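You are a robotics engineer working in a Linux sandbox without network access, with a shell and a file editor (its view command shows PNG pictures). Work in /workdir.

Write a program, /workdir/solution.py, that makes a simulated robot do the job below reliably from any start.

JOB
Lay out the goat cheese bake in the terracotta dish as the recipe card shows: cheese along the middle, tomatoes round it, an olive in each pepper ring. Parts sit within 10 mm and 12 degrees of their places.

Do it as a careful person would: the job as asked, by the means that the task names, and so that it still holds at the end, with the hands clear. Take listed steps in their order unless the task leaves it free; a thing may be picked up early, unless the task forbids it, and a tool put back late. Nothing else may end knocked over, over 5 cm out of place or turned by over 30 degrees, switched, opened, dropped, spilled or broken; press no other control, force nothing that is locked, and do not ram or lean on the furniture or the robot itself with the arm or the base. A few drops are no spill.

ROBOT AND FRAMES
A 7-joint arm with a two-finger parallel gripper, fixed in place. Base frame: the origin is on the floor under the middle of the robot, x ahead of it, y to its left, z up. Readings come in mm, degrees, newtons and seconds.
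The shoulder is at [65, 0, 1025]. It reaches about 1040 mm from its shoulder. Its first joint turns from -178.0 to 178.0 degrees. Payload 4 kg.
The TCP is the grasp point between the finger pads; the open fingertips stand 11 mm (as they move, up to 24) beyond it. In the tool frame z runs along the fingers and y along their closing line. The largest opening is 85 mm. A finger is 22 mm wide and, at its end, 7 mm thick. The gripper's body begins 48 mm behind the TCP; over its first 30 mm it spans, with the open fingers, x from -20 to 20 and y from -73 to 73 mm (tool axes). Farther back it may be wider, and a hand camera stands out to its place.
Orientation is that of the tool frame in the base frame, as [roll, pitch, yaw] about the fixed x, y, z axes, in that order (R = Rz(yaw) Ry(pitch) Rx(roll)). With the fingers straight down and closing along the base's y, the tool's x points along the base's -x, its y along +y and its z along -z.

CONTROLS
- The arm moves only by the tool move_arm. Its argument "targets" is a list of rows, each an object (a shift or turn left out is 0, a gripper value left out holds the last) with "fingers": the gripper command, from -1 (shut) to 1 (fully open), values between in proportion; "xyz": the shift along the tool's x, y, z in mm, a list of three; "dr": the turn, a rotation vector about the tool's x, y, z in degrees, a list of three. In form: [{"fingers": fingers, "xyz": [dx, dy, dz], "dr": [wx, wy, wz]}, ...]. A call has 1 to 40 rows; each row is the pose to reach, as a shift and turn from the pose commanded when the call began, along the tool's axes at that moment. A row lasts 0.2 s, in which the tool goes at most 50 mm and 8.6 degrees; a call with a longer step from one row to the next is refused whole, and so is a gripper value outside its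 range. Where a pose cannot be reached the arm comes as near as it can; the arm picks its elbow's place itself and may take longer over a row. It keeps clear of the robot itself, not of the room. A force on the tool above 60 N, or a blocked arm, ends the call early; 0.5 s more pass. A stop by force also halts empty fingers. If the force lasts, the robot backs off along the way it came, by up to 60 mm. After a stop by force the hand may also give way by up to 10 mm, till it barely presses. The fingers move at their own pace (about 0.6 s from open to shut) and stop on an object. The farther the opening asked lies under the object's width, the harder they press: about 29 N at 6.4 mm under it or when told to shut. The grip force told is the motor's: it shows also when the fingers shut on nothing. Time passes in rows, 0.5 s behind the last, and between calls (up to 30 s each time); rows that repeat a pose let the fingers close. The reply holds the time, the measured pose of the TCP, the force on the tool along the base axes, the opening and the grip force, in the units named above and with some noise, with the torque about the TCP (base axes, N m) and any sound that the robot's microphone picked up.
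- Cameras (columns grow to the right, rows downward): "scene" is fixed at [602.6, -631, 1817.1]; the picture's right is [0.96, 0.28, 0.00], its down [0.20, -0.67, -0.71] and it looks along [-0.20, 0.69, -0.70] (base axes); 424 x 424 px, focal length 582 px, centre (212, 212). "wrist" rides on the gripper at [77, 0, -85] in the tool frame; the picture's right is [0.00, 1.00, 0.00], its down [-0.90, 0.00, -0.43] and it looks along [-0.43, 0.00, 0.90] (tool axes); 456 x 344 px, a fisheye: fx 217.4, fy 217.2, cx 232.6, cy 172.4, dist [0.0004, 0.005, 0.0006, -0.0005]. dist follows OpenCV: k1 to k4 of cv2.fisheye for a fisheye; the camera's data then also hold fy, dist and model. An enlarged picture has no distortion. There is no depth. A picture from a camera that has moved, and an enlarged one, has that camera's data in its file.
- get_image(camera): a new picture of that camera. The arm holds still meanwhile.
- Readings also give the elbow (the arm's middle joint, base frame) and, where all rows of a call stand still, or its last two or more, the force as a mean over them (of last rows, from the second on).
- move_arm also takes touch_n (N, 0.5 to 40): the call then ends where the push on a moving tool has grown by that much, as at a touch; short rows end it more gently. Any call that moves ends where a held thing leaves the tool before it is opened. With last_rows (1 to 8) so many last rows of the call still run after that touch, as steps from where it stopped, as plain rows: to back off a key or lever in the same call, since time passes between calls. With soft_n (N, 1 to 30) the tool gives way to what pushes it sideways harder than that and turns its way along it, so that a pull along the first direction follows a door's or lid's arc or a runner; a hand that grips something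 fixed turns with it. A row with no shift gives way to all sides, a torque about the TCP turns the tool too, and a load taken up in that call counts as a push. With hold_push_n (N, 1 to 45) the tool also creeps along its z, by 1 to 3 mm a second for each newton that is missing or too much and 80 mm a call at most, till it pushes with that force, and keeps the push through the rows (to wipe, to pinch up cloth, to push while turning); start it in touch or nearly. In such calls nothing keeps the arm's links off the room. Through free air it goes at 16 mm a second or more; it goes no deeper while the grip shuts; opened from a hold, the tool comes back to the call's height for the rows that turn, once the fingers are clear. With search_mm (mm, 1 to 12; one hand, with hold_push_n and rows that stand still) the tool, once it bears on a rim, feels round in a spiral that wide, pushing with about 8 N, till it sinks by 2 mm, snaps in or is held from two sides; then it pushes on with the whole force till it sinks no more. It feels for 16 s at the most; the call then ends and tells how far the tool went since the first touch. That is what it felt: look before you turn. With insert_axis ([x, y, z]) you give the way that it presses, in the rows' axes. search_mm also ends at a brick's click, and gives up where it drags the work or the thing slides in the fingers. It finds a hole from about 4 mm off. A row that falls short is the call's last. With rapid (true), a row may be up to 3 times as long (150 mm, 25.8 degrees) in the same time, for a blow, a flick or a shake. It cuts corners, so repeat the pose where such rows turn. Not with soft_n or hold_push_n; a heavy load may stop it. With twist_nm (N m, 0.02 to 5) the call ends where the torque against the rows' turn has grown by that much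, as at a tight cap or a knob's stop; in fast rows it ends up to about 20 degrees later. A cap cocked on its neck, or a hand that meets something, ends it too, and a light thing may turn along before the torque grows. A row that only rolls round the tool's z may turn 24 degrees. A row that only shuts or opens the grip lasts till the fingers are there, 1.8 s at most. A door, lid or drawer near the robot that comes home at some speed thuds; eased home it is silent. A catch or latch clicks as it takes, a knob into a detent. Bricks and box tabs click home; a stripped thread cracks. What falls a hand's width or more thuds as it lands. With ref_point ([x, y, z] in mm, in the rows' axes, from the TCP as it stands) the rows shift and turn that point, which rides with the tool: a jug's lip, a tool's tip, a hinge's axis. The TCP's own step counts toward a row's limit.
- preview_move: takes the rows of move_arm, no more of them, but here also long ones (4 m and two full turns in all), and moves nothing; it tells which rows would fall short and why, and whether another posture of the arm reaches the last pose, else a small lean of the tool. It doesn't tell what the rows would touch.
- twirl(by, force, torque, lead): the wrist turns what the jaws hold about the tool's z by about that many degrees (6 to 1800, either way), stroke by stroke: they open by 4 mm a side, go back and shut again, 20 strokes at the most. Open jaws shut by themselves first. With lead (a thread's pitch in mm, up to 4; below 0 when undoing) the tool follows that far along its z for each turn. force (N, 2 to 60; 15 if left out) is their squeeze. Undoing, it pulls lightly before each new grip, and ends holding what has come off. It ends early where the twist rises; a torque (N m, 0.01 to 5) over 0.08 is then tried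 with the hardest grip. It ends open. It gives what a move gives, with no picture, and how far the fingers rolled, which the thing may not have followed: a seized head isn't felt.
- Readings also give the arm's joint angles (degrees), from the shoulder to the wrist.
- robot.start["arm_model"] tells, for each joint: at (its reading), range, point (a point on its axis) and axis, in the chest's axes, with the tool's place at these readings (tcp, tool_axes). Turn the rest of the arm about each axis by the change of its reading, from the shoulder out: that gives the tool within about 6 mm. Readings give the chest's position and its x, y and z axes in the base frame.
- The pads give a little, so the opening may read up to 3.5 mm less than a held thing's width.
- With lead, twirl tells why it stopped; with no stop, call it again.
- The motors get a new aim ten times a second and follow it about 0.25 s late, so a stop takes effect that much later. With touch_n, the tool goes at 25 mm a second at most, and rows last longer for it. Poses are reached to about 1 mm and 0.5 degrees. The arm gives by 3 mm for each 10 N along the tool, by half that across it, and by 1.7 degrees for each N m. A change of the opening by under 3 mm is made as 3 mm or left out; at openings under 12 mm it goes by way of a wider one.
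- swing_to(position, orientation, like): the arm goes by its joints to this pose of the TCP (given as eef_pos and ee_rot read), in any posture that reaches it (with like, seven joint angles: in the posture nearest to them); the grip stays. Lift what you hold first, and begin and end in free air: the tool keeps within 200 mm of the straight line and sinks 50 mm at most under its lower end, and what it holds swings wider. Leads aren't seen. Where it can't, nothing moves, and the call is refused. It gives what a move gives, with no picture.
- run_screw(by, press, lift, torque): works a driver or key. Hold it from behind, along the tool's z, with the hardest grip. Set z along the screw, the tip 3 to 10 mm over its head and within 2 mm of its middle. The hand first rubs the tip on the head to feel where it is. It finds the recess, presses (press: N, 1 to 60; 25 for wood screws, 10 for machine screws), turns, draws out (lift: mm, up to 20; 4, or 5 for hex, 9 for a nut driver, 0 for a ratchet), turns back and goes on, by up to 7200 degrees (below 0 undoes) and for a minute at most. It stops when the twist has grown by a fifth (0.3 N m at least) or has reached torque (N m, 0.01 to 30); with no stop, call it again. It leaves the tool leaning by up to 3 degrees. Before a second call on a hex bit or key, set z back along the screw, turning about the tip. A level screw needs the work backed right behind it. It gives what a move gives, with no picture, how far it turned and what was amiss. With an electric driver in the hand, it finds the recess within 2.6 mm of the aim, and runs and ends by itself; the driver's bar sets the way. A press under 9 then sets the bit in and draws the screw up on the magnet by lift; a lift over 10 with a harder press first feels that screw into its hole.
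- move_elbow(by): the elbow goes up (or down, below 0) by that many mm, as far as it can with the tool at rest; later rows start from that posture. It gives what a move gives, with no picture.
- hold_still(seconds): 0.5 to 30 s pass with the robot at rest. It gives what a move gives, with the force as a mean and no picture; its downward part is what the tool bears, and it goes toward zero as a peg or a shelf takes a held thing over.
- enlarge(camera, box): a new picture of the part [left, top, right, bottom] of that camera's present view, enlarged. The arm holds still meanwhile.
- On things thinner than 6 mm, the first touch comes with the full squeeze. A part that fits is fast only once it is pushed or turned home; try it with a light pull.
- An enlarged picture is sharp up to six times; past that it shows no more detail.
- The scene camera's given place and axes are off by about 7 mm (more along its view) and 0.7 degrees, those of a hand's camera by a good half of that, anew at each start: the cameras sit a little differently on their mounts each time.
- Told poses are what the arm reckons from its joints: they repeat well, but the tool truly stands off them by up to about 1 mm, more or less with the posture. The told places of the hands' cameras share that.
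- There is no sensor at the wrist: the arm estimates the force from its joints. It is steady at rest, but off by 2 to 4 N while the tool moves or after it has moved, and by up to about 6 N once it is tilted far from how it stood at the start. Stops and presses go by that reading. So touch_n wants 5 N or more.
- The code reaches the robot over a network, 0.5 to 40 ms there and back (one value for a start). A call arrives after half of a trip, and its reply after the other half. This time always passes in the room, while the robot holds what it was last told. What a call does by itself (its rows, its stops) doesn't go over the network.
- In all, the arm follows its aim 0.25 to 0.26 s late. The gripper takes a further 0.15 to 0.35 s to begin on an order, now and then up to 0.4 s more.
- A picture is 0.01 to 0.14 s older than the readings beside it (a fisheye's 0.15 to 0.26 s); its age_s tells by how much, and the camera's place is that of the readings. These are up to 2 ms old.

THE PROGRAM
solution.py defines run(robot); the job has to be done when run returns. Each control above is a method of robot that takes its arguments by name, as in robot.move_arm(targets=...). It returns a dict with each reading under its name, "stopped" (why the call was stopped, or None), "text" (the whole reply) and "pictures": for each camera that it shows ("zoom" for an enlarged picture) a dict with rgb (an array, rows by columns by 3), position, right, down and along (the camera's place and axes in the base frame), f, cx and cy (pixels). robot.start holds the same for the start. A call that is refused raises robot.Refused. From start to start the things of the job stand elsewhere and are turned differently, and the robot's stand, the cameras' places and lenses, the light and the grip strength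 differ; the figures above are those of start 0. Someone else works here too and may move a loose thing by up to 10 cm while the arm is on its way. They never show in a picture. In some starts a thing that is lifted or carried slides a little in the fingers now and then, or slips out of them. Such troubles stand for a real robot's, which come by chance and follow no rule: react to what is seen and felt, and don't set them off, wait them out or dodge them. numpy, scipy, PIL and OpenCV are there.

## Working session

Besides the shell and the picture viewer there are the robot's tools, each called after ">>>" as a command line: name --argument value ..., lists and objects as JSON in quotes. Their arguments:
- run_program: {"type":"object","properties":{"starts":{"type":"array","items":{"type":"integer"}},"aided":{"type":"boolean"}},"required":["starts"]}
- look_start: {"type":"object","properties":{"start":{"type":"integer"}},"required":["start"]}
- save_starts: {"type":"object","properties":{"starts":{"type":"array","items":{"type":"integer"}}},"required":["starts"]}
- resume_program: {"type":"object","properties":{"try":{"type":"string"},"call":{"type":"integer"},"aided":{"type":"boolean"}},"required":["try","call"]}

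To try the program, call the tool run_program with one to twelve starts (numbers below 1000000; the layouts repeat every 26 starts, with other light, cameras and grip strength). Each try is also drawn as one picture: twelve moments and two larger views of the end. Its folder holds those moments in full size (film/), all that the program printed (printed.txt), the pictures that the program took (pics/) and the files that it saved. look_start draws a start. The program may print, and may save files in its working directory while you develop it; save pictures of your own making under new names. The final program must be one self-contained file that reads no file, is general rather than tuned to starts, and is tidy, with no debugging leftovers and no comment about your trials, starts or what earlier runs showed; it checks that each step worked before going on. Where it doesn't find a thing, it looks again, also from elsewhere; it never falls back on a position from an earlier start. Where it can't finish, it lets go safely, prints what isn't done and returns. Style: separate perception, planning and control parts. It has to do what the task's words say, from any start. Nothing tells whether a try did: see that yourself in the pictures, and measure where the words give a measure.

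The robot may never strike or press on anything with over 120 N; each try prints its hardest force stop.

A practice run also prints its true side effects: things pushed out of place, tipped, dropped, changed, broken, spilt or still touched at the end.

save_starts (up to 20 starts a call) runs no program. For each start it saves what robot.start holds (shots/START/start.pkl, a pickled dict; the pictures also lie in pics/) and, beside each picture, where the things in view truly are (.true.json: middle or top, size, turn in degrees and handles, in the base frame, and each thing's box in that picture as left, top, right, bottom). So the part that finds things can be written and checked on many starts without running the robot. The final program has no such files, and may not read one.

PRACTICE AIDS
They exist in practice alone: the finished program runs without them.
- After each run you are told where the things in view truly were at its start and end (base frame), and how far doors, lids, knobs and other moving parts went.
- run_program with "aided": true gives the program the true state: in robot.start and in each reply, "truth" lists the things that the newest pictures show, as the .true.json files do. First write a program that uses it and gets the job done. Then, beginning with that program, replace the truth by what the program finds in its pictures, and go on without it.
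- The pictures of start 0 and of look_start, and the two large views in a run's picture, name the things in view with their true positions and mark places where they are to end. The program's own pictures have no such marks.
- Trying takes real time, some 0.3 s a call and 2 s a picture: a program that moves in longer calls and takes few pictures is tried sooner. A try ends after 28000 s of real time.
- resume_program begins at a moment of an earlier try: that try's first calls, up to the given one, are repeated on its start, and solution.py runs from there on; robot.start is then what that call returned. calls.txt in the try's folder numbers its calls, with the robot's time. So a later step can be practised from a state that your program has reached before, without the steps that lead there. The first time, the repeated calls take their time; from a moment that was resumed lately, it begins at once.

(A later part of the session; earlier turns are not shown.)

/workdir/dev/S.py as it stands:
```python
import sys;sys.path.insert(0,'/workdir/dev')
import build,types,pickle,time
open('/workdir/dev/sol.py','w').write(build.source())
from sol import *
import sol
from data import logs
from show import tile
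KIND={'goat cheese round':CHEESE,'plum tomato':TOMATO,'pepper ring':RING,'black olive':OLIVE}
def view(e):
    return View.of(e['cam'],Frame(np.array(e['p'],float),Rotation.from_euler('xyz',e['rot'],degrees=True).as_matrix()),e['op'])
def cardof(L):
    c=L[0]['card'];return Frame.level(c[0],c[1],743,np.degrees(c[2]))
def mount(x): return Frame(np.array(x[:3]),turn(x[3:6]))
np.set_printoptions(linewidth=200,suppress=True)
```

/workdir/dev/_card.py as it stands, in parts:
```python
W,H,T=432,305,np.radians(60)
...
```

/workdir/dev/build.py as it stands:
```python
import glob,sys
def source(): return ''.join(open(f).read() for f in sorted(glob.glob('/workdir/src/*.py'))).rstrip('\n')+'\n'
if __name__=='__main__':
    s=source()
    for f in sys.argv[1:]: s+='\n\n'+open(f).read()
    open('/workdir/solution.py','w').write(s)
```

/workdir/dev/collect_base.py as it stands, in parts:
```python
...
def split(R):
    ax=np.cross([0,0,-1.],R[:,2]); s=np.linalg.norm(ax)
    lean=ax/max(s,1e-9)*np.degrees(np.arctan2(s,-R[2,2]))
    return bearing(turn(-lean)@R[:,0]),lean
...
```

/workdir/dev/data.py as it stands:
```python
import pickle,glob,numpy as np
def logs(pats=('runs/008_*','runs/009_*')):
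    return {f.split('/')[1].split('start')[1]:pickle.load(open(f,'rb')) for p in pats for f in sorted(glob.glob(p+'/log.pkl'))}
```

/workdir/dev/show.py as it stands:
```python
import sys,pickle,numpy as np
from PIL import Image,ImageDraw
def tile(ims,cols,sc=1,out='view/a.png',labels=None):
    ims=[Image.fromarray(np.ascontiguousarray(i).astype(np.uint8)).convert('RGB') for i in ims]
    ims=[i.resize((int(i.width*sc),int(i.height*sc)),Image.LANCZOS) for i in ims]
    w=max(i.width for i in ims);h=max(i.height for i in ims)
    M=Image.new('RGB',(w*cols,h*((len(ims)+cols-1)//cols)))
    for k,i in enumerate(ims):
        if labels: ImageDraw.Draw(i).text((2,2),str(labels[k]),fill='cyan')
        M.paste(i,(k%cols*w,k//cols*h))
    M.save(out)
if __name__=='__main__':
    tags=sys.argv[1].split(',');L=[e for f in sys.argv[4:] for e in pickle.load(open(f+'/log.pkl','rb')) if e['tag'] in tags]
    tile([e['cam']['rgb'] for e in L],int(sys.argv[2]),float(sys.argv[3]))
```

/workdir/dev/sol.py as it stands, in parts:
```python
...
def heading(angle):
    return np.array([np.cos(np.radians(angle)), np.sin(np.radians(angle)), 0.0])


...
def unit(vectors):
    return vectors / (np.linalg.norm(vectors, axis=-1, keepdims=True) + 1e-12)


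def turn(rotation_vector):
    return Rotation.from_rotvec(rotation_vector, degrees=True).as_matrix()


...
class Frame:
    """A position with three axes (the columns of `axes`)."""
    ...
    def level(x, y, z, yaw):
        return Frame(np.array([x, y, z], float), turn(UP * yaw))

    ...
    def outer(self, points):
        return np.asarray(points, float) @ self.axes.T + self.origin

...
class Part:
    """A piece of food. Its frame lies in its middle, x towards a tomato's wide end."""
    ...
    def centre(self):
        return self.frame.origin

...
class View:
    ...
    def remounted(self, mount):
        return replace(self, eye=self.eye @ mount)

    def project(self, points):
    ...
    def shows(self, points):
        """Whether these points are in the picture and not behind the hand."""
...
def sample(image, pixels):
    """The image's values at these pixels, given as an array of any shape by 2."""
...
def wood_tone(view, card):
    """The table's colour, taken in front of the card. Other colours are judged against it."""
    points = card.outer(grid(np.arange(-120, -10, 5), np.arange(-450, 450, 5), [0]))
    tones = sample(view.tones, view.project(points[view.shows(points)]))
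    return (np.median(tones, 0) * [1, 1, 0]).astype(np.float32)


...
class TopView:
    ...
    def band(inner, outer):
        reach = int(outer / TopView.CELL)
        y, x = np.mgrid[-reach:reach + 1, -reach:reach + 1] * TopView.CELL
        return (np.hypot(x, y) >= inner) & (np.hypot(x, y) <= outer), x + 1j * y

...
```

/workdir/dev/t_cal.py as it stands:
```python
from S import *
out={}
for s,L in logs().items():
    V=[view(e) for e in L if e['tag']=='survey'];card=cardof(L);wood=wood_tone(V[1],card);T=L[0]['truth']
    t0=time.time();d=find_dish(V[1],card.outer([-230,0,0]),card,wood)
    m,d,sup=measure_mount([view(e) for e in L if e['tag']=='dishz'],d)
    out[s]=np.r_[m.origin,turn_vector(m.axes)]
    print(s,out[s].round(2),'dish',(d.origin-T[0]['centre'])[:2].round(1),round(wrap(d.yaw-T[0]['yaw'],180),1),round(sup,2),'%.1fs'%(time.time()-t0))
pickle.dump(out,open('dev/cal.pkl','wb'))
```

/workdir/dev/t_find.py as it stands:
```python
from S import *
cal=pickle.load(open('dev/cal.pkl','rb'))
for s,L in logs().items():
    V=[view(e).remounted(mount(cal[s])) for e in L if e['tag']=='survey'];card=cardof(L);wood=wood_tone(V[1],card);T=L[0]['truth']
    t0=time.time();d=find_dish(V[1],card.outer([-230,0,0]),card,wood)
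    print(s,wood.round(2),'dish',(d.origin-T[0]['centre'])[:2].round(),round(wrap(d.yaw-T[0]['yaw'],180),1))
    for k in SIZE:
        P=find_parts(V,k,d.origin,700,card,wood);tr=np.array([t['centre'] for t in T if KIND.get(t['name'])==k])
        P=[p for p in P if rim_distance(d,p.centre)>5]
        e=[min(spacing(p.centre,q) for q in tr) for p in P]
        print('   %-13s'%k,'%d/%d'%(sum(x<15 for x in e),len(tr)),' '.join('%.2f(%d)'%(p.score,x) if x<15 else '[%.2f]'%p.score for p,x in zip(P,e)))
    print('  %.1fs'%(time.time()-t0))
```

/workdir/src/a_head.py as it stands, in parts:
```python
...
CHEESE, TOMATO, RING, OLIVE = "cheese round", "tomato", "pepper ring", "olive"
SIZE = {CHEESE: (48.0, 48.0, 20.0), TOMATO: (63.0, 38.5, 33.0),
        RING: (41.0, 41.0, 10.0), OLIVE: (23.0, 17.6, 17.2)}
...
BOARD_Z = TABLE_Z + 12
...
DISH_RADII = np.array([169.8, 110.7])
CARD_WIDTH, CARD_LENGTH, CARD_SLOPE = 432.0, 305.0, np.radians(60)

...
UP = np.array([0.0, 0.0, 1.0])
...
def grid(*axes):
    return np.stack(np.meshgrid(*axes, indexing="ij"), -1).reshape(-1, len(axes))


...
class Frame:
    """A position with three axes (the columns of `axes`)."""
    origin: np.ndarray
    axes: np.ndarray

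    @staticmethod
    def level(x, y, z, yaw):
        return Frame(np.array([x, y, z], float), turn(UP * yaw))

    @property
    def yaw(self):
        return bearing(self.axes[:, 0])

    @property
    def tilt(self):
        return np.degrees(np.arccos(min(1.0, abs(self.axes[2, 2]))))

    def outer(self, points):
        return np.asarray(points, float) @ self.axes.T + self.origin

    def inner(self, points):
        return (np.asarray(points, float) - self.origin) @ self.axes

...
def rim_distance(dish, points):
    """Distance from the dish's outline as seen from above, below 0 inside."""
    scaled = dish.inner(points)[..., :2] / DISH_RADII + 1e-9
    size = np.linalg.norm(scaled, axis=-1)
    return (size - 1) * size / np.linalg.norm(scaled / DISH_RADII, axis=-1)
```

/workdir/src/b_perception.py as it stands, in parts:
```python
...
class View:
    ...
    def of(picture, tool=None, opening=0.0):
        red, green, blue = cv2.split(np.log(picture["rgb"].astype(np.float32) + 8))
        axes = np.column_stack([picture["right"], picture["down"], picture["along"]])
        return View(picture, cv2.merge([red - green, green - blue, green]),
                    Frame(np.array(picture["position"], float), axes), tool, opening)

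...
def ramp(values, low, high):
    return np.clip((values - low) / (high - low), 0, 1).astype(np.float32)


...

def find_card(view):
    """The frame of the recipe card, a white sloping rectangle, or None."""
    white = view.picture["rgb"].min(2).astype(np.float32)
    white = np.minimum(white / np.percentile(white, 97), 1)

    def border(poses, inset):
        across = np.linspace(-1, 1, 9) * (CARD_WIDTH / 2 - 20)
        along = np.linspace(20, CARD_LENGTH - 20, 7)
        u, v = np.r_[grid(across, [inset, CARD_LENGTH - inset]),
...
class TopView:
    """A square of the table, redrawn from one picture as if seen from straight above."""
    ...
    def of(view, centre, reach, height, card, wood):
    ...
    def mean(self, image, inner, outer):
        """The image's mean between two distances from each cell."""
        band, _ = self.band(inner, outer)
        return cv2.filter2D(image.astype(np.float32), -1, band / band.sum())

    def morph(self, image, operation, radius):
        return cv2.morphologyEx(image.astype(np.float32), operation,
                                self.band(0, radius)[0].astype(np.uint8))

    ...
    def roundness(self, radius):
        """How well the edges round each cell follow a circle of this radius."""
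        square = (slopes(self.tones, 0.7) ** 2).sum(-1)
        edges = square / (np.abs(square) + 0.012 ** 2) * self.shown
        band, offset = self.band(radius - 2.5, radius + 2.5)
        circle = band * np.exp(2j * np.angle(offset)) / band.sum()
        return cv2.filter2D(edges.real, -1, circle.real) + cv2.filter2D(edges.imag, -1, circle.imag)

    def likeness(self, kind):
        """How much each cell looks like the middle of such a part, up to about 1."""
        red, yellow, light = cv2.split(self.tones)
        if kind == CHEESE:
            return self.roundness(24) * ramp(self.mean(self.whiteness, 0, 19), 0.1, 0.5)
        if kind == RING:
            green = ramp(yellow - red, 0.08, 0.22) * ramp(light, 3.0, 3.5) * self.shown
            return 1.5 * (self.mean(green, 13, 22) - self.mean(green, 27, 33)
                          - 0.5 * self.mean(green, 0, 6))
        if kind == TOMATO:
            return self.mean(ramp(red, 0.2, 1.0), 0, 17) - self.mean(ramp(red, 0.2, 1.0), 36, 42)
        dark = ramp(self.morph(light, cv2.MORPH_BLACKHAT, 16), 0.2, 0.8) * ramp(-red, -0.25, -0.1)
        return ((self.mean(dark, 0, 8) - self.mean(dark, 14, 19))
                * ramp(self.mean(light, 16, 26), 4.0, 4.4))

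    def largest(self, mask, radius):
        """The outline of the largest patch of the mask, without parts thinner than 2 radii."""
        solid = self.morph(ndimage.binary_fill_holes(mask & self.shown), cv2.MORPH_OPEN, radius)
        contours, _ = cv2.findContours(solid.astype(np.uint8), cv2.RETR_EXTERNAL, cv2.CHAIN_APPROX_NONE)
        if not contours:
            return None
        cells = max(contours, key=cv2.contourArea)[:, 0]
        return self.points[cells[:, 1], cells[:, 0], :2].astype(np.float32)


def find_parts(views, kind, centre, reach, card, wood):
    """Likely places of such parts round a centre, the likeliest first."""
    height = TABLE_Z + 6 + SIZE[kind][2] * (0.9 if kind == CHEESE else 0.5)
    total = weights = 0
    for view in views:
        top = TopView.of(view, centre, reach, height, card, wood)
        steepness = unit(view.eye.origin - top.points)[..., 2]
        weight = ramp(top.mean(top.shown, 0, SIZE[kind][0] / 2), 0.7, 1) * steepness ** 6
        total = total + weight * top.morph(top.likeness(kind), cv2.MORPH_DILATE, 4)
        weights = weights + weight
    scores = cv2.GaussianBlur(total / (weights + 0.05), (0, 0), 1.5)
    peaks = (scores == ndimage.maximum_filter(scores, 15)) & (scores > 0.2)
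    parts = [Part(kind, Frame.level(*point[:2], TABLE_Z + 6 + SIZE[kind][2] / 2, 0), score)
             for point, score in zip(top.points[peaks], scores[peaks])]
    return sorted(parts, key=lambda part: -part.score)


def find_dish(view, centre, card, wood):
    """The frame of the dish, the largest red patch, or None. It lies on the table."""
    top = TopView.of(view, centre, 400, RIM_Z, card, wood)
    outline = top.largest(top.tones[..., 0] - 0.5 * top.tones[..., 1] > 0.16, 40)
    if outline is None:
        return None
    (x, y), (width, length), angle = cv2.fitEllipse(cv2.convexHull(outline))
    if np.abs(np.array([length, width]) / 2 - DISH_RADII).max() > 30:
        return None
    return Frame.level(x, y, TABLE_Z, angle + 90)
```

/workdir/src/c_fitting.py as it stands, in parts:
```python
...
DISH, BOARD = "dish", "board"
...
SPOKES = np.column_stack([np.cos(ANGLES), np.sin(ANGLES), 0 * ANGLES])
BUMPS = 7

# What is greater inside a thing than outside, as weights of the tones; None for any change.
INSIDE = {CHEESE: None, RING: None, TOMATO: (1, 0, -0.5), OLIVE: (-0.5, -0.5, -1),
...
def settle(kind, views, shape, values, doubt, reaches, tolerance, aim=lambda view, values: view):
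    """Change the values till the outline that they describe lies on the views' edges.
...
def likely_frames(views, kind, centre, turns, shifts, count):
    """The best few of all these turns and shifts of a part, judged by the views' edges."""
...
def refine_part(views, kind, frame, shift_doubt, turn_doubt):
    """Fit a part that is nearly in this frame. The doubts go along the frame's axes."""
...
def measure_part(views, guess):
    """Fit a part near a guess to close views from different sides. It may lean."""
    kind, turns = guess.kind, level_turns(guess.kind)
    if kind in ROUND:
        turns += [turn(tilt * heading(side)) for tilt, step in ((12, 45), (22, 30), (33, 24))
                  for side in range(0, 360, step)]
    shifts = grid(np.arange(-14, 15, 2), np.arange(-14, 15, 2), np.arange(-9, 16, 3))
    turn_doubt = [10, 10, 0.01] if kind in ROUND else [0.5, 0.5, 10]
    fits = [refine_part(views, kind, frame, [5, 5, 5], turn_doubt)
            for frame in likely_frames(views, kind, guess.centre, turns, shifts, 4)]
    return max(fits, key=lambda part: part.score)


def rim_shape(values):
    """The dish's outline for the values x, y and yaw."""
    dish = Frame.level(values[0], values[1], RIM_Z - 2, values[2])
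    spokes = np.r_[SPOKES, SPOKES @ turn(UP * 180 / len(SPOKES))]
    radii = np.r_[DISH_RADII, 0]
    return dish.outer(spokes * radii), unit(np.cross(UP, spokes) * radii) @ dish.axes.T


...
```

```bash
cd /workdir && python3 - <<'EOF'
s=open('src/b_perception.py').read()
a=s.index('    def likeness(');b=s.index('def find_dish')
s=s[:a]+'''    def likeness(self, kind):
        """How much each cell looks like the middle of such a part, up to about 1."""
        red, yellow, light = cv2.split(self.tones)
        green = ramp(yellow - red, 0.08, 0.22) * ramp(light, 3.0, 3.5) * self.shown
        if kind == CHEESE:
            return (self.roundness(24) * ramp(self.mean(self.whiteness, 0, 19), 0.1, 0.5)
                    * ramp(-self.mean(green, 10, 22), -0.25, -0.1))
        if kind == RING:
            return 1.5 * (self.mean(green, 13, 22) - self.mean(green, 27, 33)
                          - 0.5 * self.mean(green, 0, 6))
        if kind == TOMATO:
            ripe = self.morph(red - 0.3 * light, cv2.MORPH_TOPHAT, 34)
            ripe = ramp(ripe, 0.2, 0.6) * ramp(red - yellow, 0.2, 0.4)
            return self.mean(ripe, 0, 17) - self.mean(ripe, 36, 42)
        dark = ramp(self.morph(light, cv2.MORPH_BLACKHAT, 16), 0.2, 0.8) * ramp(-red, -0.25, -0.1)
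        dark = self.morph(dark, cv2.MORPH_OPEN, 6)
        return ((self.mean(dark, 0, 8) - self.mean(dark, 14, 19))
                * ramp(self.mean(light, 16, 26), 3.9, 4.3))

    def patches(self, mask, radius):
        """The outlines of the mask's patches, without anything thinner than two radii."""
        solid = self.morph(ndimage.binary_fill_holes(mask), cv2.MORPH_OPEN, radius)
        contours, _ = cv2.findContours(solid.astype(np.uint8), cv2.RETR_EXTERNAL, cv2.CHAIN_APPROX_NONE)
        return [self.points[cells[:, 0, 1], cells[:, 0, 0], :2].astype(np.float32)
                for cells in contours if len(cells) > 20]


def blend(views, measure, centre, reach, height, card, wood):
    """The mean over the views of a measure of their top views; steep views count most."""
    total = weights = 0
    for view in views:
        top = TopView.of(view, centre, reach, height, card, wood)
        weight = ramp(top.mean(top.shown, 0, 16), 0.7, 1) * unit(view.eye.origin - top.points)[..., 2] ** 6
        total, weights = total + weight * measure(top), weights + weight
    return top, total / (weights + 0.04)


def find_parts(views, kind, centre, reach, card, wood):
    """Likely places of such parts round a centre, the likeliest first."""
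    middle = TABLE_Z + 6 + SIZE[kind][2] / 2
    top, scores = blend(views, lambda top: top.morph(top.likeness(kind), cv2.MORPH_DILATE, 3),
                        centre, reach, middle + (8 if kind == CHEESE else 0), card, wood)
    scores = cv2.GaussianBlur(scores, (0, 0), 1.5)
    peaks = (scores == ndimage.maximum_filter(scores, 17)) & (scores > LEAST_LIKENESS[kind])
    parts = [Part(kind, Frame.level(*point[:2], middle, 0), score)
             for point, score in zip(top.points[peaks], scores[peaks])]
    return sorted(parts, key=lambda part: -part.score)


def find_dish(view, centre, card, wood):
    """The frame of the dish, a large red oval, or None. The frame lies on the table."""
    top = TopView.of(view, centre, 450, RIM_Z, card, wood)
    for patch in top.patches(top.shown & (top.tones @ [1, -0.5, 0] > 0.16), 40):
        (x, y), (width, length), angle = cv2.fitEllipse(cv2.convexHull(patch))
        if np.abs(np.array([length, width]) / 2 - DISH_RADII).max() < 30:
            return Frame.level(x, y, TABLE_Z, angle + 90)
    return None


def find_board(views, centre, card, wood):
    """The white cutting board as x, y, yaw, length and width, or None."""
    top, white = blend(views, lambda top: top.whiteness, centre, 700, BOARD_Z, card, wood)
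    boards = [cv2.minAreaRect(patch) for patch in top.patches(white > 0.4, 30)]
    boards = [(x, y, angle, *size) for (x, y), size, angle in boards if min(size) > 150]
    return max(boards, default=None,
               key=lambda board: white[np.hypot(*(top.points[..., :2] - board[:2]).T).T < 120].mean())


'''
s=s.replace('''def find_card(view):''','''LEAST_LIKENESS = {CHEESE: 0.42, TOMATO: 0.3, RING: 0.25, OLIVE: 0.3}


def find_card(view):''')
open('src/b_perception.py','w').write(s)
s=open('src/c_fitting.py').read()
s=s.replace('''    fits = [refine_part(views, kind, frame, [5, 5, 5], turn_doubt)
            for frame in likely_frames(views, kind, guess.centre, turns, shifts, 4)]
    return max(fits, key=lambda part: part.score)
''','''    frames = (likely_frames(views, kind, guess.centre, turns, shifts, 4)
              + likely_frames(views, kind, guess.centre, turns[:1], shifts, int(kind in ROUND)))
    fits = [refine_part(views, kind, frame, [5, 5, 5], turn_doubt) for frame in frames]
    return max(fits, key=lambda part: part.score + 0.03 * (part.frame.tilt < LEVEL))


def rested(part, levels):
    """The part laid flat on the nearest of these levels, if it is close to lying so."""
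    if part.frame.tilt > LEVEL:
        return part
    height = min(np.array(levels) + SIZE[part.kind][2] / 2, key=lambda z: abs(z - part.centre[2]))
    if abs(height - part.centre[2]) > 5:
        height = max(part.centre[2], TABLE_Z + SIZE[part.kind][2] / 2)
    return replace(part, frame=Frame.level(*part.centre[:2], height, part.frame.yaw))
''')
s=s.replace("BUMPS = 7\n","BUMPS = 7\nLEVEL = 9.0\n")
s=s.replace("RIM_Z - 2, values[2])","RIM_Z + 0.5, values[2])")
s+='''def measure_board(views, board):
    """Fit the edges of the board, given as x, y, yaw, length and width."""
    steps = np.linspace(-0.45, 0.45, 16)
    side = np.column_stack([0 * steps + 0.5, steps, 0 * steps])
    square = np.concatenate([side @ turn(UP * 90 * k).T for k in range(4)])
    tangents = np.repeat([heading(90 * k + 90) for k in range(4)], len(steps), 0)

    def draw(values):
        frame = Frame.level(*values[:2], BOARD_Z, values[2])
        return frame.outer(square * [*values[3:], 0]), tangents @ frame.axes.T

    return settle(BOARD, views, lambda *_: draw, board, np.array([10, 10, 3, 15, 15.0]),
                  (12, 6, 3), 1.0)[0]


'''
open('src/c_fitting.py','w').write(s)
s=open('dev/t_find.py').read()
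s=s.replace("    for k in SIZE:","    b=find_board(V,d.origin,card,wood);print('   board',np.round(b),measure_board(V,b).round(1))\n    for k in SIZE:")
s=s.replace("print('   %-13s'%k,","print('  %s'%k[:3],").replace("for p,x in zip(P,e)))","for p,x in zip(P,e)),end='')")
open('dev/t_find.py','w').write(s)
EOF
python3 dev/t_cal.py >/dev/null; python3 dev/t_find.py
```

```text
12 [0.24 0.42 0.  ] dish [1. 2.] -0.9
   board [ 426. -197.    0.  300.  444.] [ 425.  -192.4   -2.8  290.8  434.2]
  che 3/3 0.88(4) 0.80(5) 0.74(3)  tom 6/6 0.96(2) 0.96(3) 0.95(1) 0.95(1) 0.95(3) 0.94(3) [0.67]  pep 3/3 1.32(2) 1.14(3) 0.91(3)  oli 2/3 0.72(1) 0.41(8) [0.32]  9.7s
18 [0.17 0.34 0.  ] dish [-1.  2.] 0.9
   board [553. 127.  45. 286. 304.] [548.1 124.8  45.3 280.3 299. ]
  che 3/3 0.92(3) 0.85(1) 0.81(4)  tom 6/6 0.96(0) 0.96(0) 0.96(2) 0.95(1) 0.95(1) 0.95(2) [0.34]  pep 3/3 1.27(3) 1.11(3) 0.93(2)  oli 1/3 0.78(1) [0.39] [0.36]  10.3s
19 [0.22 0.46 0.  ] dish [-2.  3.] 0.8
   board [607. 138.  44. 280. 431.] [609.3 132.6  43.6 269.9 446.2]
  che 3/3 0.88(4) 0.72(1) 0.64(1)  tom 6/6 0.96(1) 0.95(3) 0.95(3) 0.95(1) 0.94(1) 0.94(3) [0.35]  pep 3/3 1.29(3) 1.25(2) 0.92(3)  oli 2/3 [0.54] [0.50] 0.37(4) 0.32(8) [0.31]  9.0s
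9 [0.22 0.38 0.  ] dish [-0.  3.] -1.6
   board [600.  84.  45. 317. 374.] [602.3  88.6  44.3 309.3 368.7]
  che 3/3 0.90(1) 0.81(2) 0.77(1)  tom 6/6 0.96(4) 0.95(5) 0.95(2) 0.95(2) 0.95(4) 0.95(3) [0.65] [0.34]  pep 3/3 1.27(2) 0.99(2) 0.95(0)  oli 1/3 0.70(4) [0.49] [0.43] [0.43] [0.31]  8.8s
10 [0.14 0.37 0.  ] dish [0. 1.] 1.0
   board [543. 268.  51. 314. 436.] [545.  268.2  51.1 314.5 435.9]
  che 3/3 0.92(2) 0.83(1) 0.60(0) [0.43]  tom 6/6 0.96(0) 0.95(0) 0.95(1) 0.95(3) 0.94(2) 0.94(0) [0.67]  pep 3/3 0.93(4) 0.81(4) 0.47(3)  oli 2/3 0.82(2) 0.43(3) [0.36] [0.32]  9.3s
14 [0.22 0.33 0.  ] dish [2. 0.] -0.2
   board [ 442. -183.   88.  346.  313.] [ 440.7 -176.3   89.5  343.5  310. ]
  che 3/3 0.92(1) 0.85(3) 0.79(4)  tom 6/6 0.95(3) 0.95(3) 0.95(2) 0.95(4) 0.95(3) 0.93(2) [0.40]  pep 3/3 1.30(1) 1.19(1) 0.67(1)  oli 3/3 0.69(1) 0.48(4) [0.46] [0.44] [0.39] [0.39] [0.38] [0.37] 0.37(6) [0.36] [0.36] [0.33] [0.32]  8.3s
17 [0.25 0.46 0.  ] dish [1. 0.] 1.0
   board [487. 202.  45. 296. 407.] [482.9 204.   45.9 289.4 405.4]
  che 3/3 0.82(4) 0.69(5) 0.60(1)  tom 6/6 0.96(2) 0.95(0) 0.95(0) 0.95(1) 0.95(1) 0.94(0) [0.51] [0.34]  pep 3/3 1.26(4) 1.13(3) 0.81(6)  oli 2/3 0.62(3) [0.48] [0.37] 0.33(8)  9.3s
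20 [0.2  0.34 0.  ] dish [1. 3.] -0.4
   board [612. 264.  45. 303. 314.] [609.8 263.4  44.8 299.6 307.2]
  che 3/3 0.90(4) 0.89(3) 0.61(2)  tom 6/6 0.96(4) 0.96(5) 0.95(4) 0.95(2) 0.95(6) 0.95(5) [0.35]  pep 3/3 1.20(5) 1.09(2) 0.83(1) [0.29]  oli 3/3 0.85(3) 0.61(6) [0.41] [0.33] 0.31(2)  9.4s
22 [0.22 0.36 0.  ] dish [2. 2.] 0.7
   board [602.  74.  44. 282. 334.] [595.6  79.   43.9 272.1 320.7]
  che 3/3 0.88(3) 0.65(2) 0.58(0)  tom 6/6 0.96(2) 0.96(0) 0.95(1) 0.95(1) 0.95(1) 0.95(1) [0.67]  pep 3/3 1.29(2) 1.25(1) 1.17(4) [0.27]  oli 1/3 0.71(2) [0.49] [0.33] [0.31]  10.6s
25 [0.32 0.49 0.  ] dish [-0.  2.] -0.4
   board [545. 127.  45. 292. 420.] [542.2 129.2  44.8 280.1 414.5]
  che 3/3 0.91(3) 0.90(2) 0.89(2) [0.54]  tom 6/6 0.96(1) 0.96(1) 0.96(3) 0.95(1) 0.95(2) 0.93(2) [0.66]  pep 3/3 1.06(3) 0.82(2) 0.33(0)  oli 2/3 0.46(4) [0.41] 0.35(3) [0.31]  9.7s
4 [0.25 0.41 0.  ] dish [-1.  2.] 0.9
   board [529. 134.  47. 283. 418.] [531.9 133.3  45.5 268.7 428.6]
  che 3/3 0.88(2) 0.79(2) 0.75(2) [0.48]  tom 6/6 0.96(2) 0.95(0) 0.94(1) 0.93(1) 0.93(1) 0.93(3) [0.37] [0.37]  pep 3/3 0.96(2) 0.79(2) 0.36(4)  oli 3/3 0.85(2) [0.42] 0.35(2) 0.34(6) [0.34]  10.4s
5 [0.22 0.42 0.  ] dish [1. 1.] -0.1
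   board [538. 143.  45. 290. 356.] [534.  151.1  45.7 289.  342. ]
  che 3/3 0.90(2) 0.83(1) 0.58(2) [0.43]  tom 6/6 0.96(0) 0.95(1) 0.95(2) 0.95(2) 0.95(2) 0.94(1) [0.68]  pep 3/3 1.32(0) 1.31(1) 1.18(3) [0.26]  oli 2/3 0.85(3) 0.53(1) [0.41] [0.38] [0.36]  8.8s
```

```bash
cd /workdir && cat > dev/t_map.py <<'EOF'
from S import *
cal=pickle.load(open('dev/cal.pkl','rb'));LL=logs();out=[]
for s in ('12','19','25','14'):
    L=LL[s];V=[view(e).remounted(mount(cal[s])) for e in L if e['tag']=='survey'];card=cardof(L);wood=wood_tone(V[1],card);T=L[0]['truth']
    c=np.mean([t['centre'] for t in T[7:]],0)
    top=TopView.of(V[2],c,330,752,card,wood);red,yellow,light=cv2.split(top.tones)
    out.append(sample(V[2].picture['rgb'],V[2].project(top.points))*top.shown[...,None])
    out.append(blend(V,lambda t:t.whiteness,c,330,752,card,wood)[1]*255)
    out.append(ramp(top.morph(light, cv2.MORPH_BLACKHAT, 16),0,1)*255)
    out.append(ramp(red,-.3,.3)*255)
    out.append(ramp(yellow,-.4,.2)*255)
tile(out,5,1.15)
EOF
python3 dev/t_map.py
```

```text
(no output)
```

View /workdir/view/a.png

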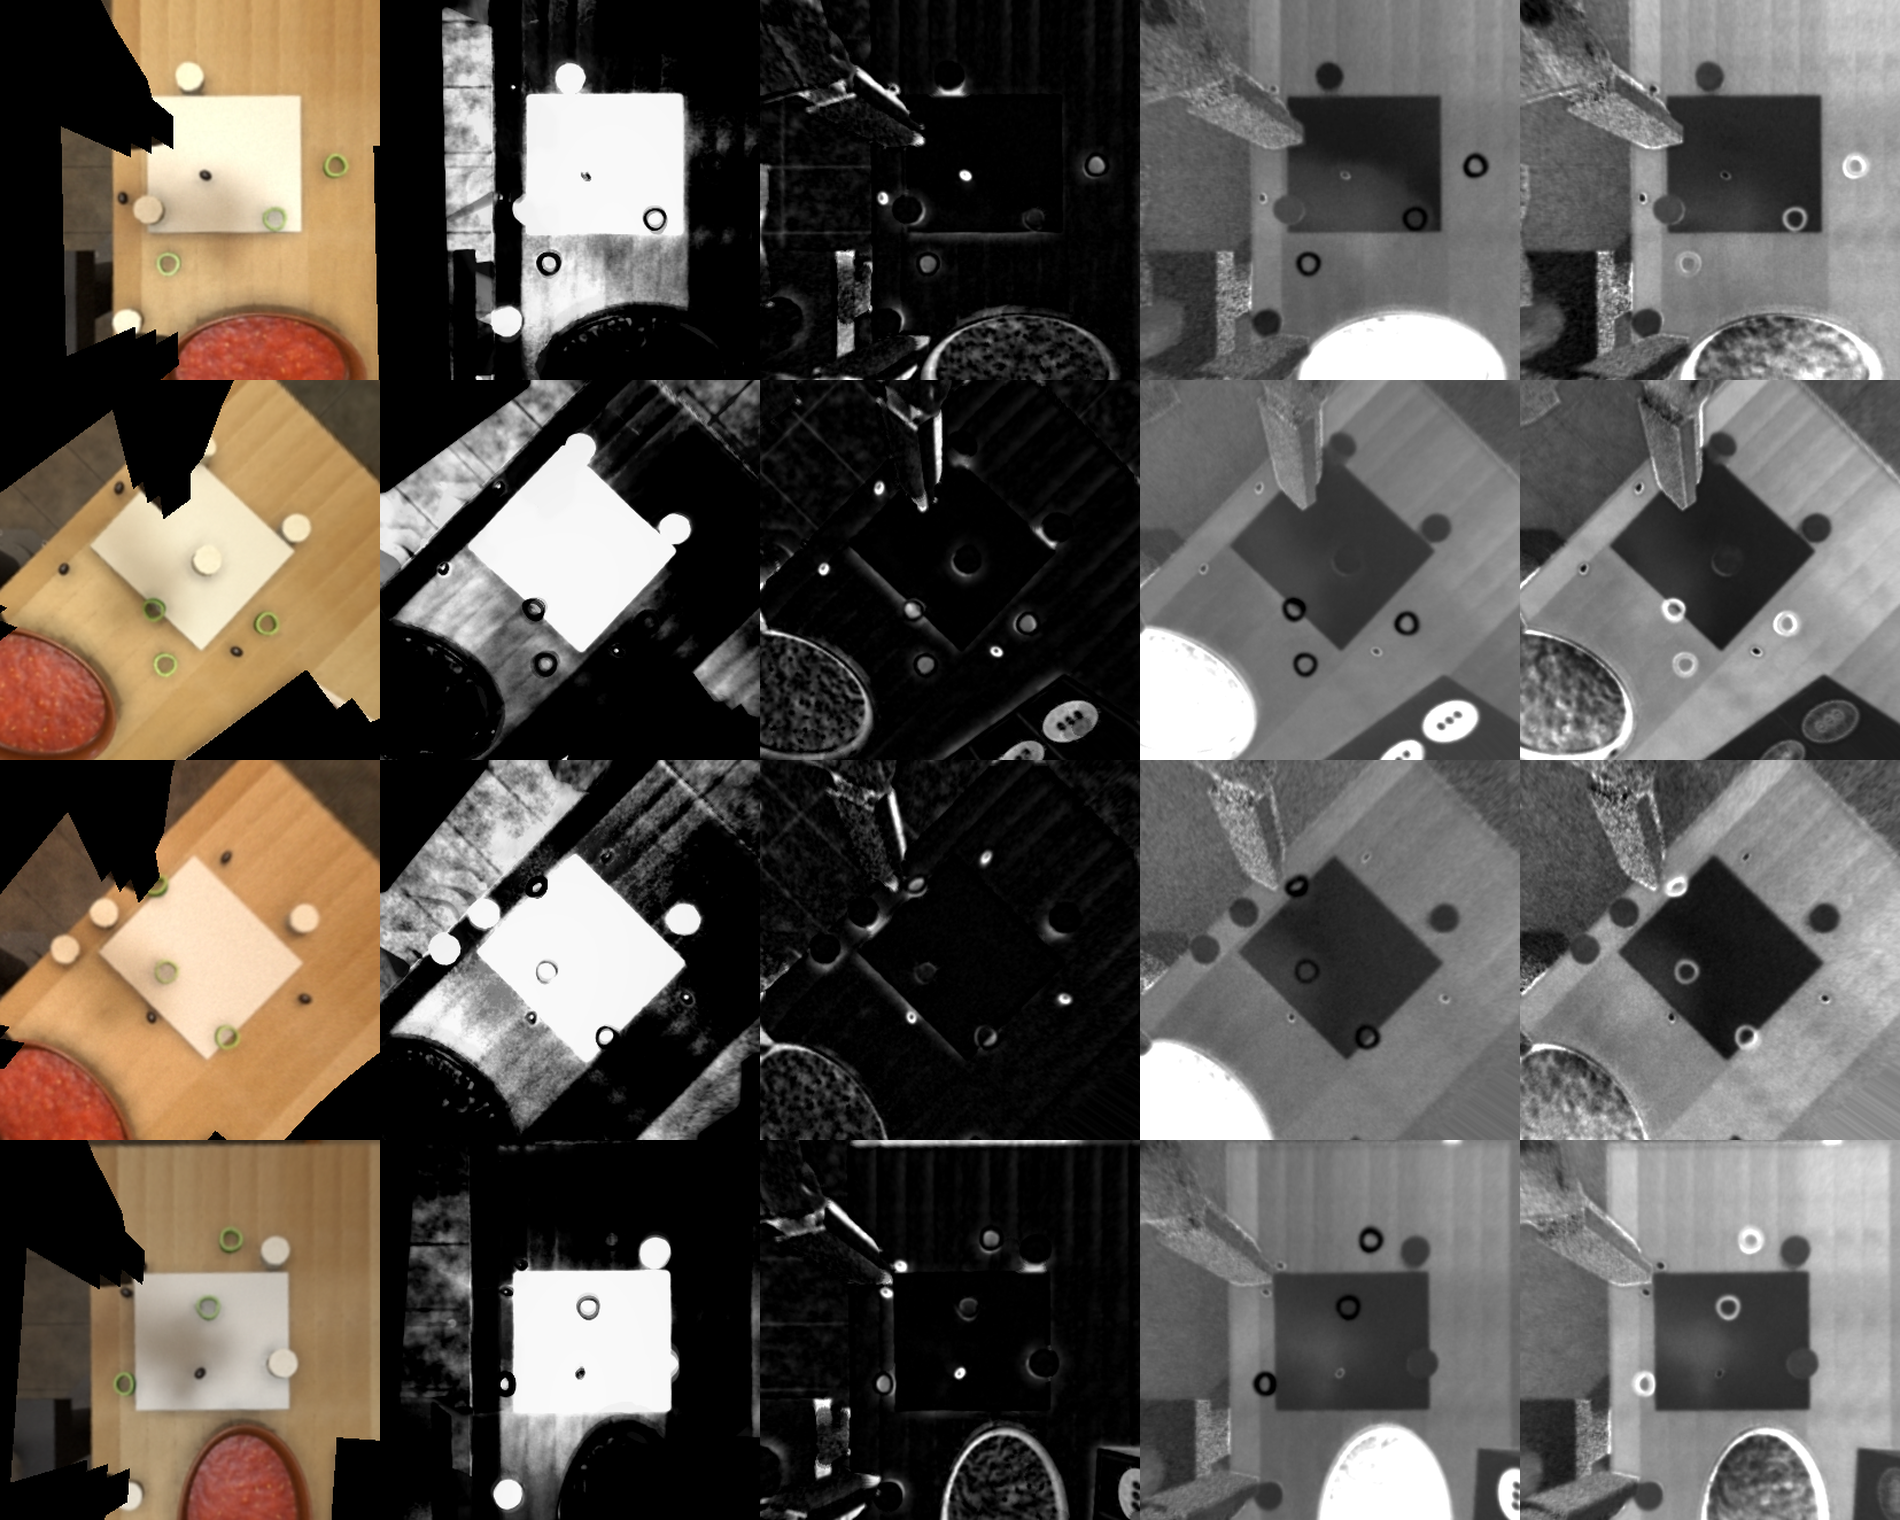

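```bash
cd /workdir && python3 - <<'EOF'
s=open('src/b_perception.py').read()
a=s.index('        dark = ramp(self.morph(light');b=s.index('    def patches')
s=s[:a]+'''        dark = self.morph(ramp(self.morph(light, cv2.MORPH_BLACKHAT, 16), 0.2, 0.8), cv2.MORPH_OPEN, 5)
        return ((self.mean(dark, 0, 8) - 1.5 * self.mean(dark, 14, 19))
                * ramp(-self.mean(red + yellow, 0, 6), -0.25, 0)
                * ramp(self.mean(light, 16, 26), 4.0, 4.5))

'''+s[b:]
a=s.index('def find_board')
s=s[:a]+'''def find_board(views, centre, card, wood):
    """The frame of the cutting board, a rectangle paler than the table, or None."""
    top, pale = blend(views, lambda top: ramp(top.tones @ [-1, -1, 0], 0, 0.45),
                      centre, 700, BOARD_Z, card, wood)
    pale, points = pale[::2, ::2].astype(np.float32), top.points[::2, ::2]
    cells = grid(*[np.arange(-52, 53)] * 2, [0])[:, [1, 0, 2]] * 2 * TopView.CELL
    best, board = 0.25, None
    for yaw in range(0, 180, 3):
        outside = (np.abs(cells @ turn(UP * yaw))[:, :2] - BOARD_SIZE / 2).max(1).reshape(105, 105)
        border = -np.sign(outside) * (np.abs(outside) < 14)
        scores = cv2.filter2D(pale, -1, 2 * border / np.abs(border).sum())
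        if scores.max() > best:
            best, board = scores.max(), Frame.level(*points.reshape(-1, 3)[scores.argmax()], yaw)
    return board


'''
s=s.replace('''    @property
    def whiteness(self):
        red, yellow, light = cv2.split(self.tones)
        return ramp(-red - yellow, 0.06, 0.18) * ramp(red - yellow, -0.2, -0.1) * ramp(light, 4.2, 4.5)

''','')
s=s.replace('''            return (self.roundness(24) * ramp(self.mean(self.whiteness, 0, 19), 0.1, 0.5)''','''            white = ramp(-red - yellow, 0.06, 0.18) * ramp(light, 4.2, 4.5)
            return (self.roundness(24) * ramp(self.mean(white, 0, 19), 0.1, 0.5)''')
open('src/b_perception.py','w').write(s)
s=open('src/c_fitting.py').read()
a=s.index('def measure_board')
s=s[:a]+'''def measure_board(views, board):
    """Fit the edges of the cutting board."""
    steps = np.linspace(-0.45, 0.45, 16)
    side = np.column_stack([0 * steps + 0.5, steps, 0 * steps])
    points = np.concatenate([side @ turn(UP * 90 * k).T for k in range(4)])
    tangents = np.repeat([heading(90 * k + 90) for k in range(4)], len(steps), 0)

    def draw(values):
        frame = Frame.level(values[0], values[1], BOARD_Z, values[2])
        return frame.outer(points * [*(BOARD_SIZE+values[3:]), 0]), tangents @ frame.axes.T

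    values, _ = settle(BOARD, views, lambda *_: draw, [*board.origin[:2], board.yaw,0,0],
                       np.array([10, 10, 3.0,10,10]), (10, 6, 3), 1.0)
    print(values.round(1),_.round(2),end='')
    return Frame.level(values[0], values[1], BOARD_Z, values[2])


'''
open('src/c_fitting.py','w').write(s)
s=open('src/a_head.py').read()
s=s.replace("CARD_WIDTH, CARD_LENGTH","BOARD_SIZE = np.array([272.0, 240.0])\nCARD_WIDTH, CARD_LENGTH",1)
open('src/a_head.py','w').write(s)
s=open('dev/t_find.py').read()
s=s.replace("print('   board',np.round(b),measure_board(V,b).round(1))","measure_board(V,b)").replace("for k in SIZE:","for k in (OLIVE,):").replace("180),1))","180),1),end='')")
open('dev/t_find.py','w').write(s)
EOF
python3 dev/t_find.py
```

```text
12 [0.24 0.42 0.  ] dish [1. 2.] -0.9[ 429.4 -277.5   -0.3   -3.7   -1.6] 0.65  oli 3/3 0.80(3) 0.53(8) [0.47] 0.41(9) [0.39]  4.0s
18 [0.17 0.34 0.  ] dish [-1.  2.] 0.9[573.1 108.   45.3  -3.5  -0.3] 0.69  oli 3/3 0.82(1) [0.39] [0.38] 0.35(3) 0.30(5)  3.5s
19 [0.22 0.46 0.  ] dish [-2.  3.] 0.8[654.7  85.3  43.2  -2.7  -0.1] 0.78  oli 3/3 [0.53] 0.47(8) 0.44(6) [0.38] 0.37(3) [0.32]  4.2s
9 [0.22 0.38 0.  ] dish [-0.  3.] -1.6[642.   37.1  44.3  -3.8  -0.7] 0.59  oli 3/3 0.79(4) [0.48] [0.44] 0.43(4) 0.42(4) [0.39]  4.7s
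10 [0.14 0.37 0.  ] dish [0. 1.] 1.0[588.4 218.4  43.3  -1.7   1.6] 0.6  oli 3/3 0.86(2) 0.46(3) [0.41] 0.39(6) [0.38]  4.1s
14 [0.22 0.33 0.  ] dish [2. 0.] -0.2[ 446.9 -228.1   -0.5   -2.1   -0. ] 0.7  oli 3/3 0.73(1) 0.58(5) 0.57(7) [0.50] [0.40] [0.32]  4.4s
17 [0.25 0.46 0.  ] dish [1. 0.] 1.0[539.1 142.1  45.7  -1.7  -1.4] 0.59  oli 2/3 0.75(3) 0.56(6) [0.44] [0.36]  4.1s
20 [0.2  0.34 0.  ] dish [1. 3.] -0.4[644.2 250.1  44.9  -2.5  -0.2] 0.75  oli 3/3 0.87(3) 0.69(8) [0.43] 0.34(2) [0.33]  3.9s
22 [0.22 0.36 0.  ] dish [2. 2.] 0.7[624.3  50.8  42.4  -4.3  -1.9] 0.61  oli 3/3 0.81(2) 0.46(5) [0.44] [0.39] 0.35(8) [0.33] [0.31] [0.30]  4.2s
25 [0.32 0.49 0.  ] dish [-0.  2.] -0.4[607.5  71.   44.8  -2.8  -0.3] 0.71  oli 3/3 0.51(4) [0.41] 0.40(2) 0.35(5)  3.9s
4 [0.25 0.41 0.  ] dish [-1.  2.] 0.9[577.1  86.5  47.6  -2.6   0.2] 0.63  oli 3/3 0.87(2) 0.47(6) [0.44] 0.37(2)  3.4s
5 [0.22 0.42 0.  ] dish [1. 1.] -0.1[564.  108.9  45.3  -2.3  -0.5] 0.86  oli 3/3 0.87(3) 0.58(1) [0.39] 0.38(3) [0.37] [0.36] [0.32]  3.2s
```

```bash
cd /workdir && python3 - <<'EOF'
s=open('src/c_fitting.py').read()
s=s.replace("[*(BOARD_SIZE+values[3:]), 0]","[*BOARD_SIZE, 0]").replace("board.yaw,0,0]","board.yaw]").replace("[10, 10, 3.0,10,10]","[10, 10, 3.0]").replace("    print(values.round(1),_.round(2),end='')\n","")
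open('src/c_fitting.py','w').write(s)
s=open('src/a_head.py').read()
s=s.replace("[272.0, 240.0]","[270.0, 240.0]")
open('src/a_head.py','w').write(s)
EOF
cat > dev/t_oli.py <<'EOF'
from S import *
cal=pickle.load(open('dev/cal.pkl','rb'));D=[]
for s,L in logs().items():
    V=[view(e).remounted(mount(cal[s])) for e in L if e['tag']=='survey'];card=cardof(L);wood=wood_tone(V[1],card);T=L[0]['truth']
    d=Frame.level(*T[0]['centre'],T[0]['yaw']);tr=np.array([t['centre'] for t in T if 'olive' in t['name']])
    tops=[TopView.of(v,d.origin,700,754,card,wood) for v in V]
    W=[ramp(t.mean(t.shown,0,16),.7,1)*unit(v.eye.origin-t.points)[...,2]**6 for v,t in zip(V,tops)]
    D.append((tops,W,tr,d,V))
def ev(name,f,show=False):
    tp=[];fp=[];ims=[]
    for tops,W,tr,d,V in D:
        sc=cv2.GaussianBlur(sum(w*t.morph(f(t),cv2.MORPH_DILATE,3) for t,w in zip(tops,W))/(sum(W)+.04),(0,0),1.5)
        pk=(sc==ndimage.maximum_filter(sc,17))&(sc>.05);P=tops[0].points[pk];S=sc[pk];k=rim_distance(d,P)>8;P,S=P[k],S[k]
        dist=np.linalg.norm(P[:,None,:2]-tr[:,:2],axis=2)
        tp+=[max([0,*S[dist[:,j]<14]]) for j in range(3)];f_=dist.min(1)>14;fp+=list(S[f_])
        for q,x in zip(P[f_],S[f_]):
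            j=np.argmax([unit(v.eye.origin-q)[2]*v.shows(q) for v in V]);g=grid(*[np.arange(-50,50,1.)]*2,[0]).reshape(100,100,3)
            ims.append((x,sample(V[j].picture['rgb'],V[j].project(q+g))))
    print(name,np.sort(tp)[:6].round(2),np.median(tp).round(2),np.sort(fp)[::-1][[0,1,2,5,10,20]].round(2))
    if show: ims.sort(key=lambda a:-a[0]);tile([i for _,i in ims[:36]],12,1.5)
def mk(op,lo,hi,k,inner,chroma,mx=0):
    def f(t):
        red,yellow,light=cv2.split(t.tones)
        dark=ramp(t.morph(light+chroma*yellow,cv2.MORPH_BLACKHAT,16),lo,hi)
        if op: dark=t.morph(dark,cv2.MORPH_OPEN,op)
        m=t.mean(dark,0,inner)
        around=t.mean(dark,14,19)*k
        if mx: around=around+mx*cv2.dilate(t.mean(dark,0,4),t.band(17,20)[0].astype(np.uint8))
        return (m-around)*ramp(-t.mean(red+yellow,0,6),-.35,-.1)*ramp(t.mean(light,16,26),4.0,4.5)
    return f
ev('a',mk(0,.2,.8,1,8,0));ev('b',mk(4,.2,.6,1,7,0));ev('c',mk(4,.2,.7,1,7,1));ev('d',mk(0,.2,.7,0,7,1,.8));ev('e',mk(0,.2,.7,.5,7,.5,.5),True)
EOF
python3 dev/t_oli.py
```

```text
a [0.67 0.68 0.68 0.72 0.73 0.73] 0.78 [0.6  0.6  0.59 0.54 0.5  0.47]
b [0.61 0.69 0.69 0.7  0.71 0.72] 0.82 [0.81 0.77 0.75 0.72 0.7  0.61]
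c [0.79 0.8  0.82 0.82 0.83 0.84] 0.89 [0.86 0.77 0.76 0.74 0.67 0.59]
d [0.63 0.65 0.67 0.7  0.74 0.78] 0.84 [0.73 0.72 0.7  0.68 0.63 0.57]
e [0.69 0.69 0.72 0.73 0.74 0.76] 0.84 [0.67 0.66 0.62 0.59 0.57 0.47]
```

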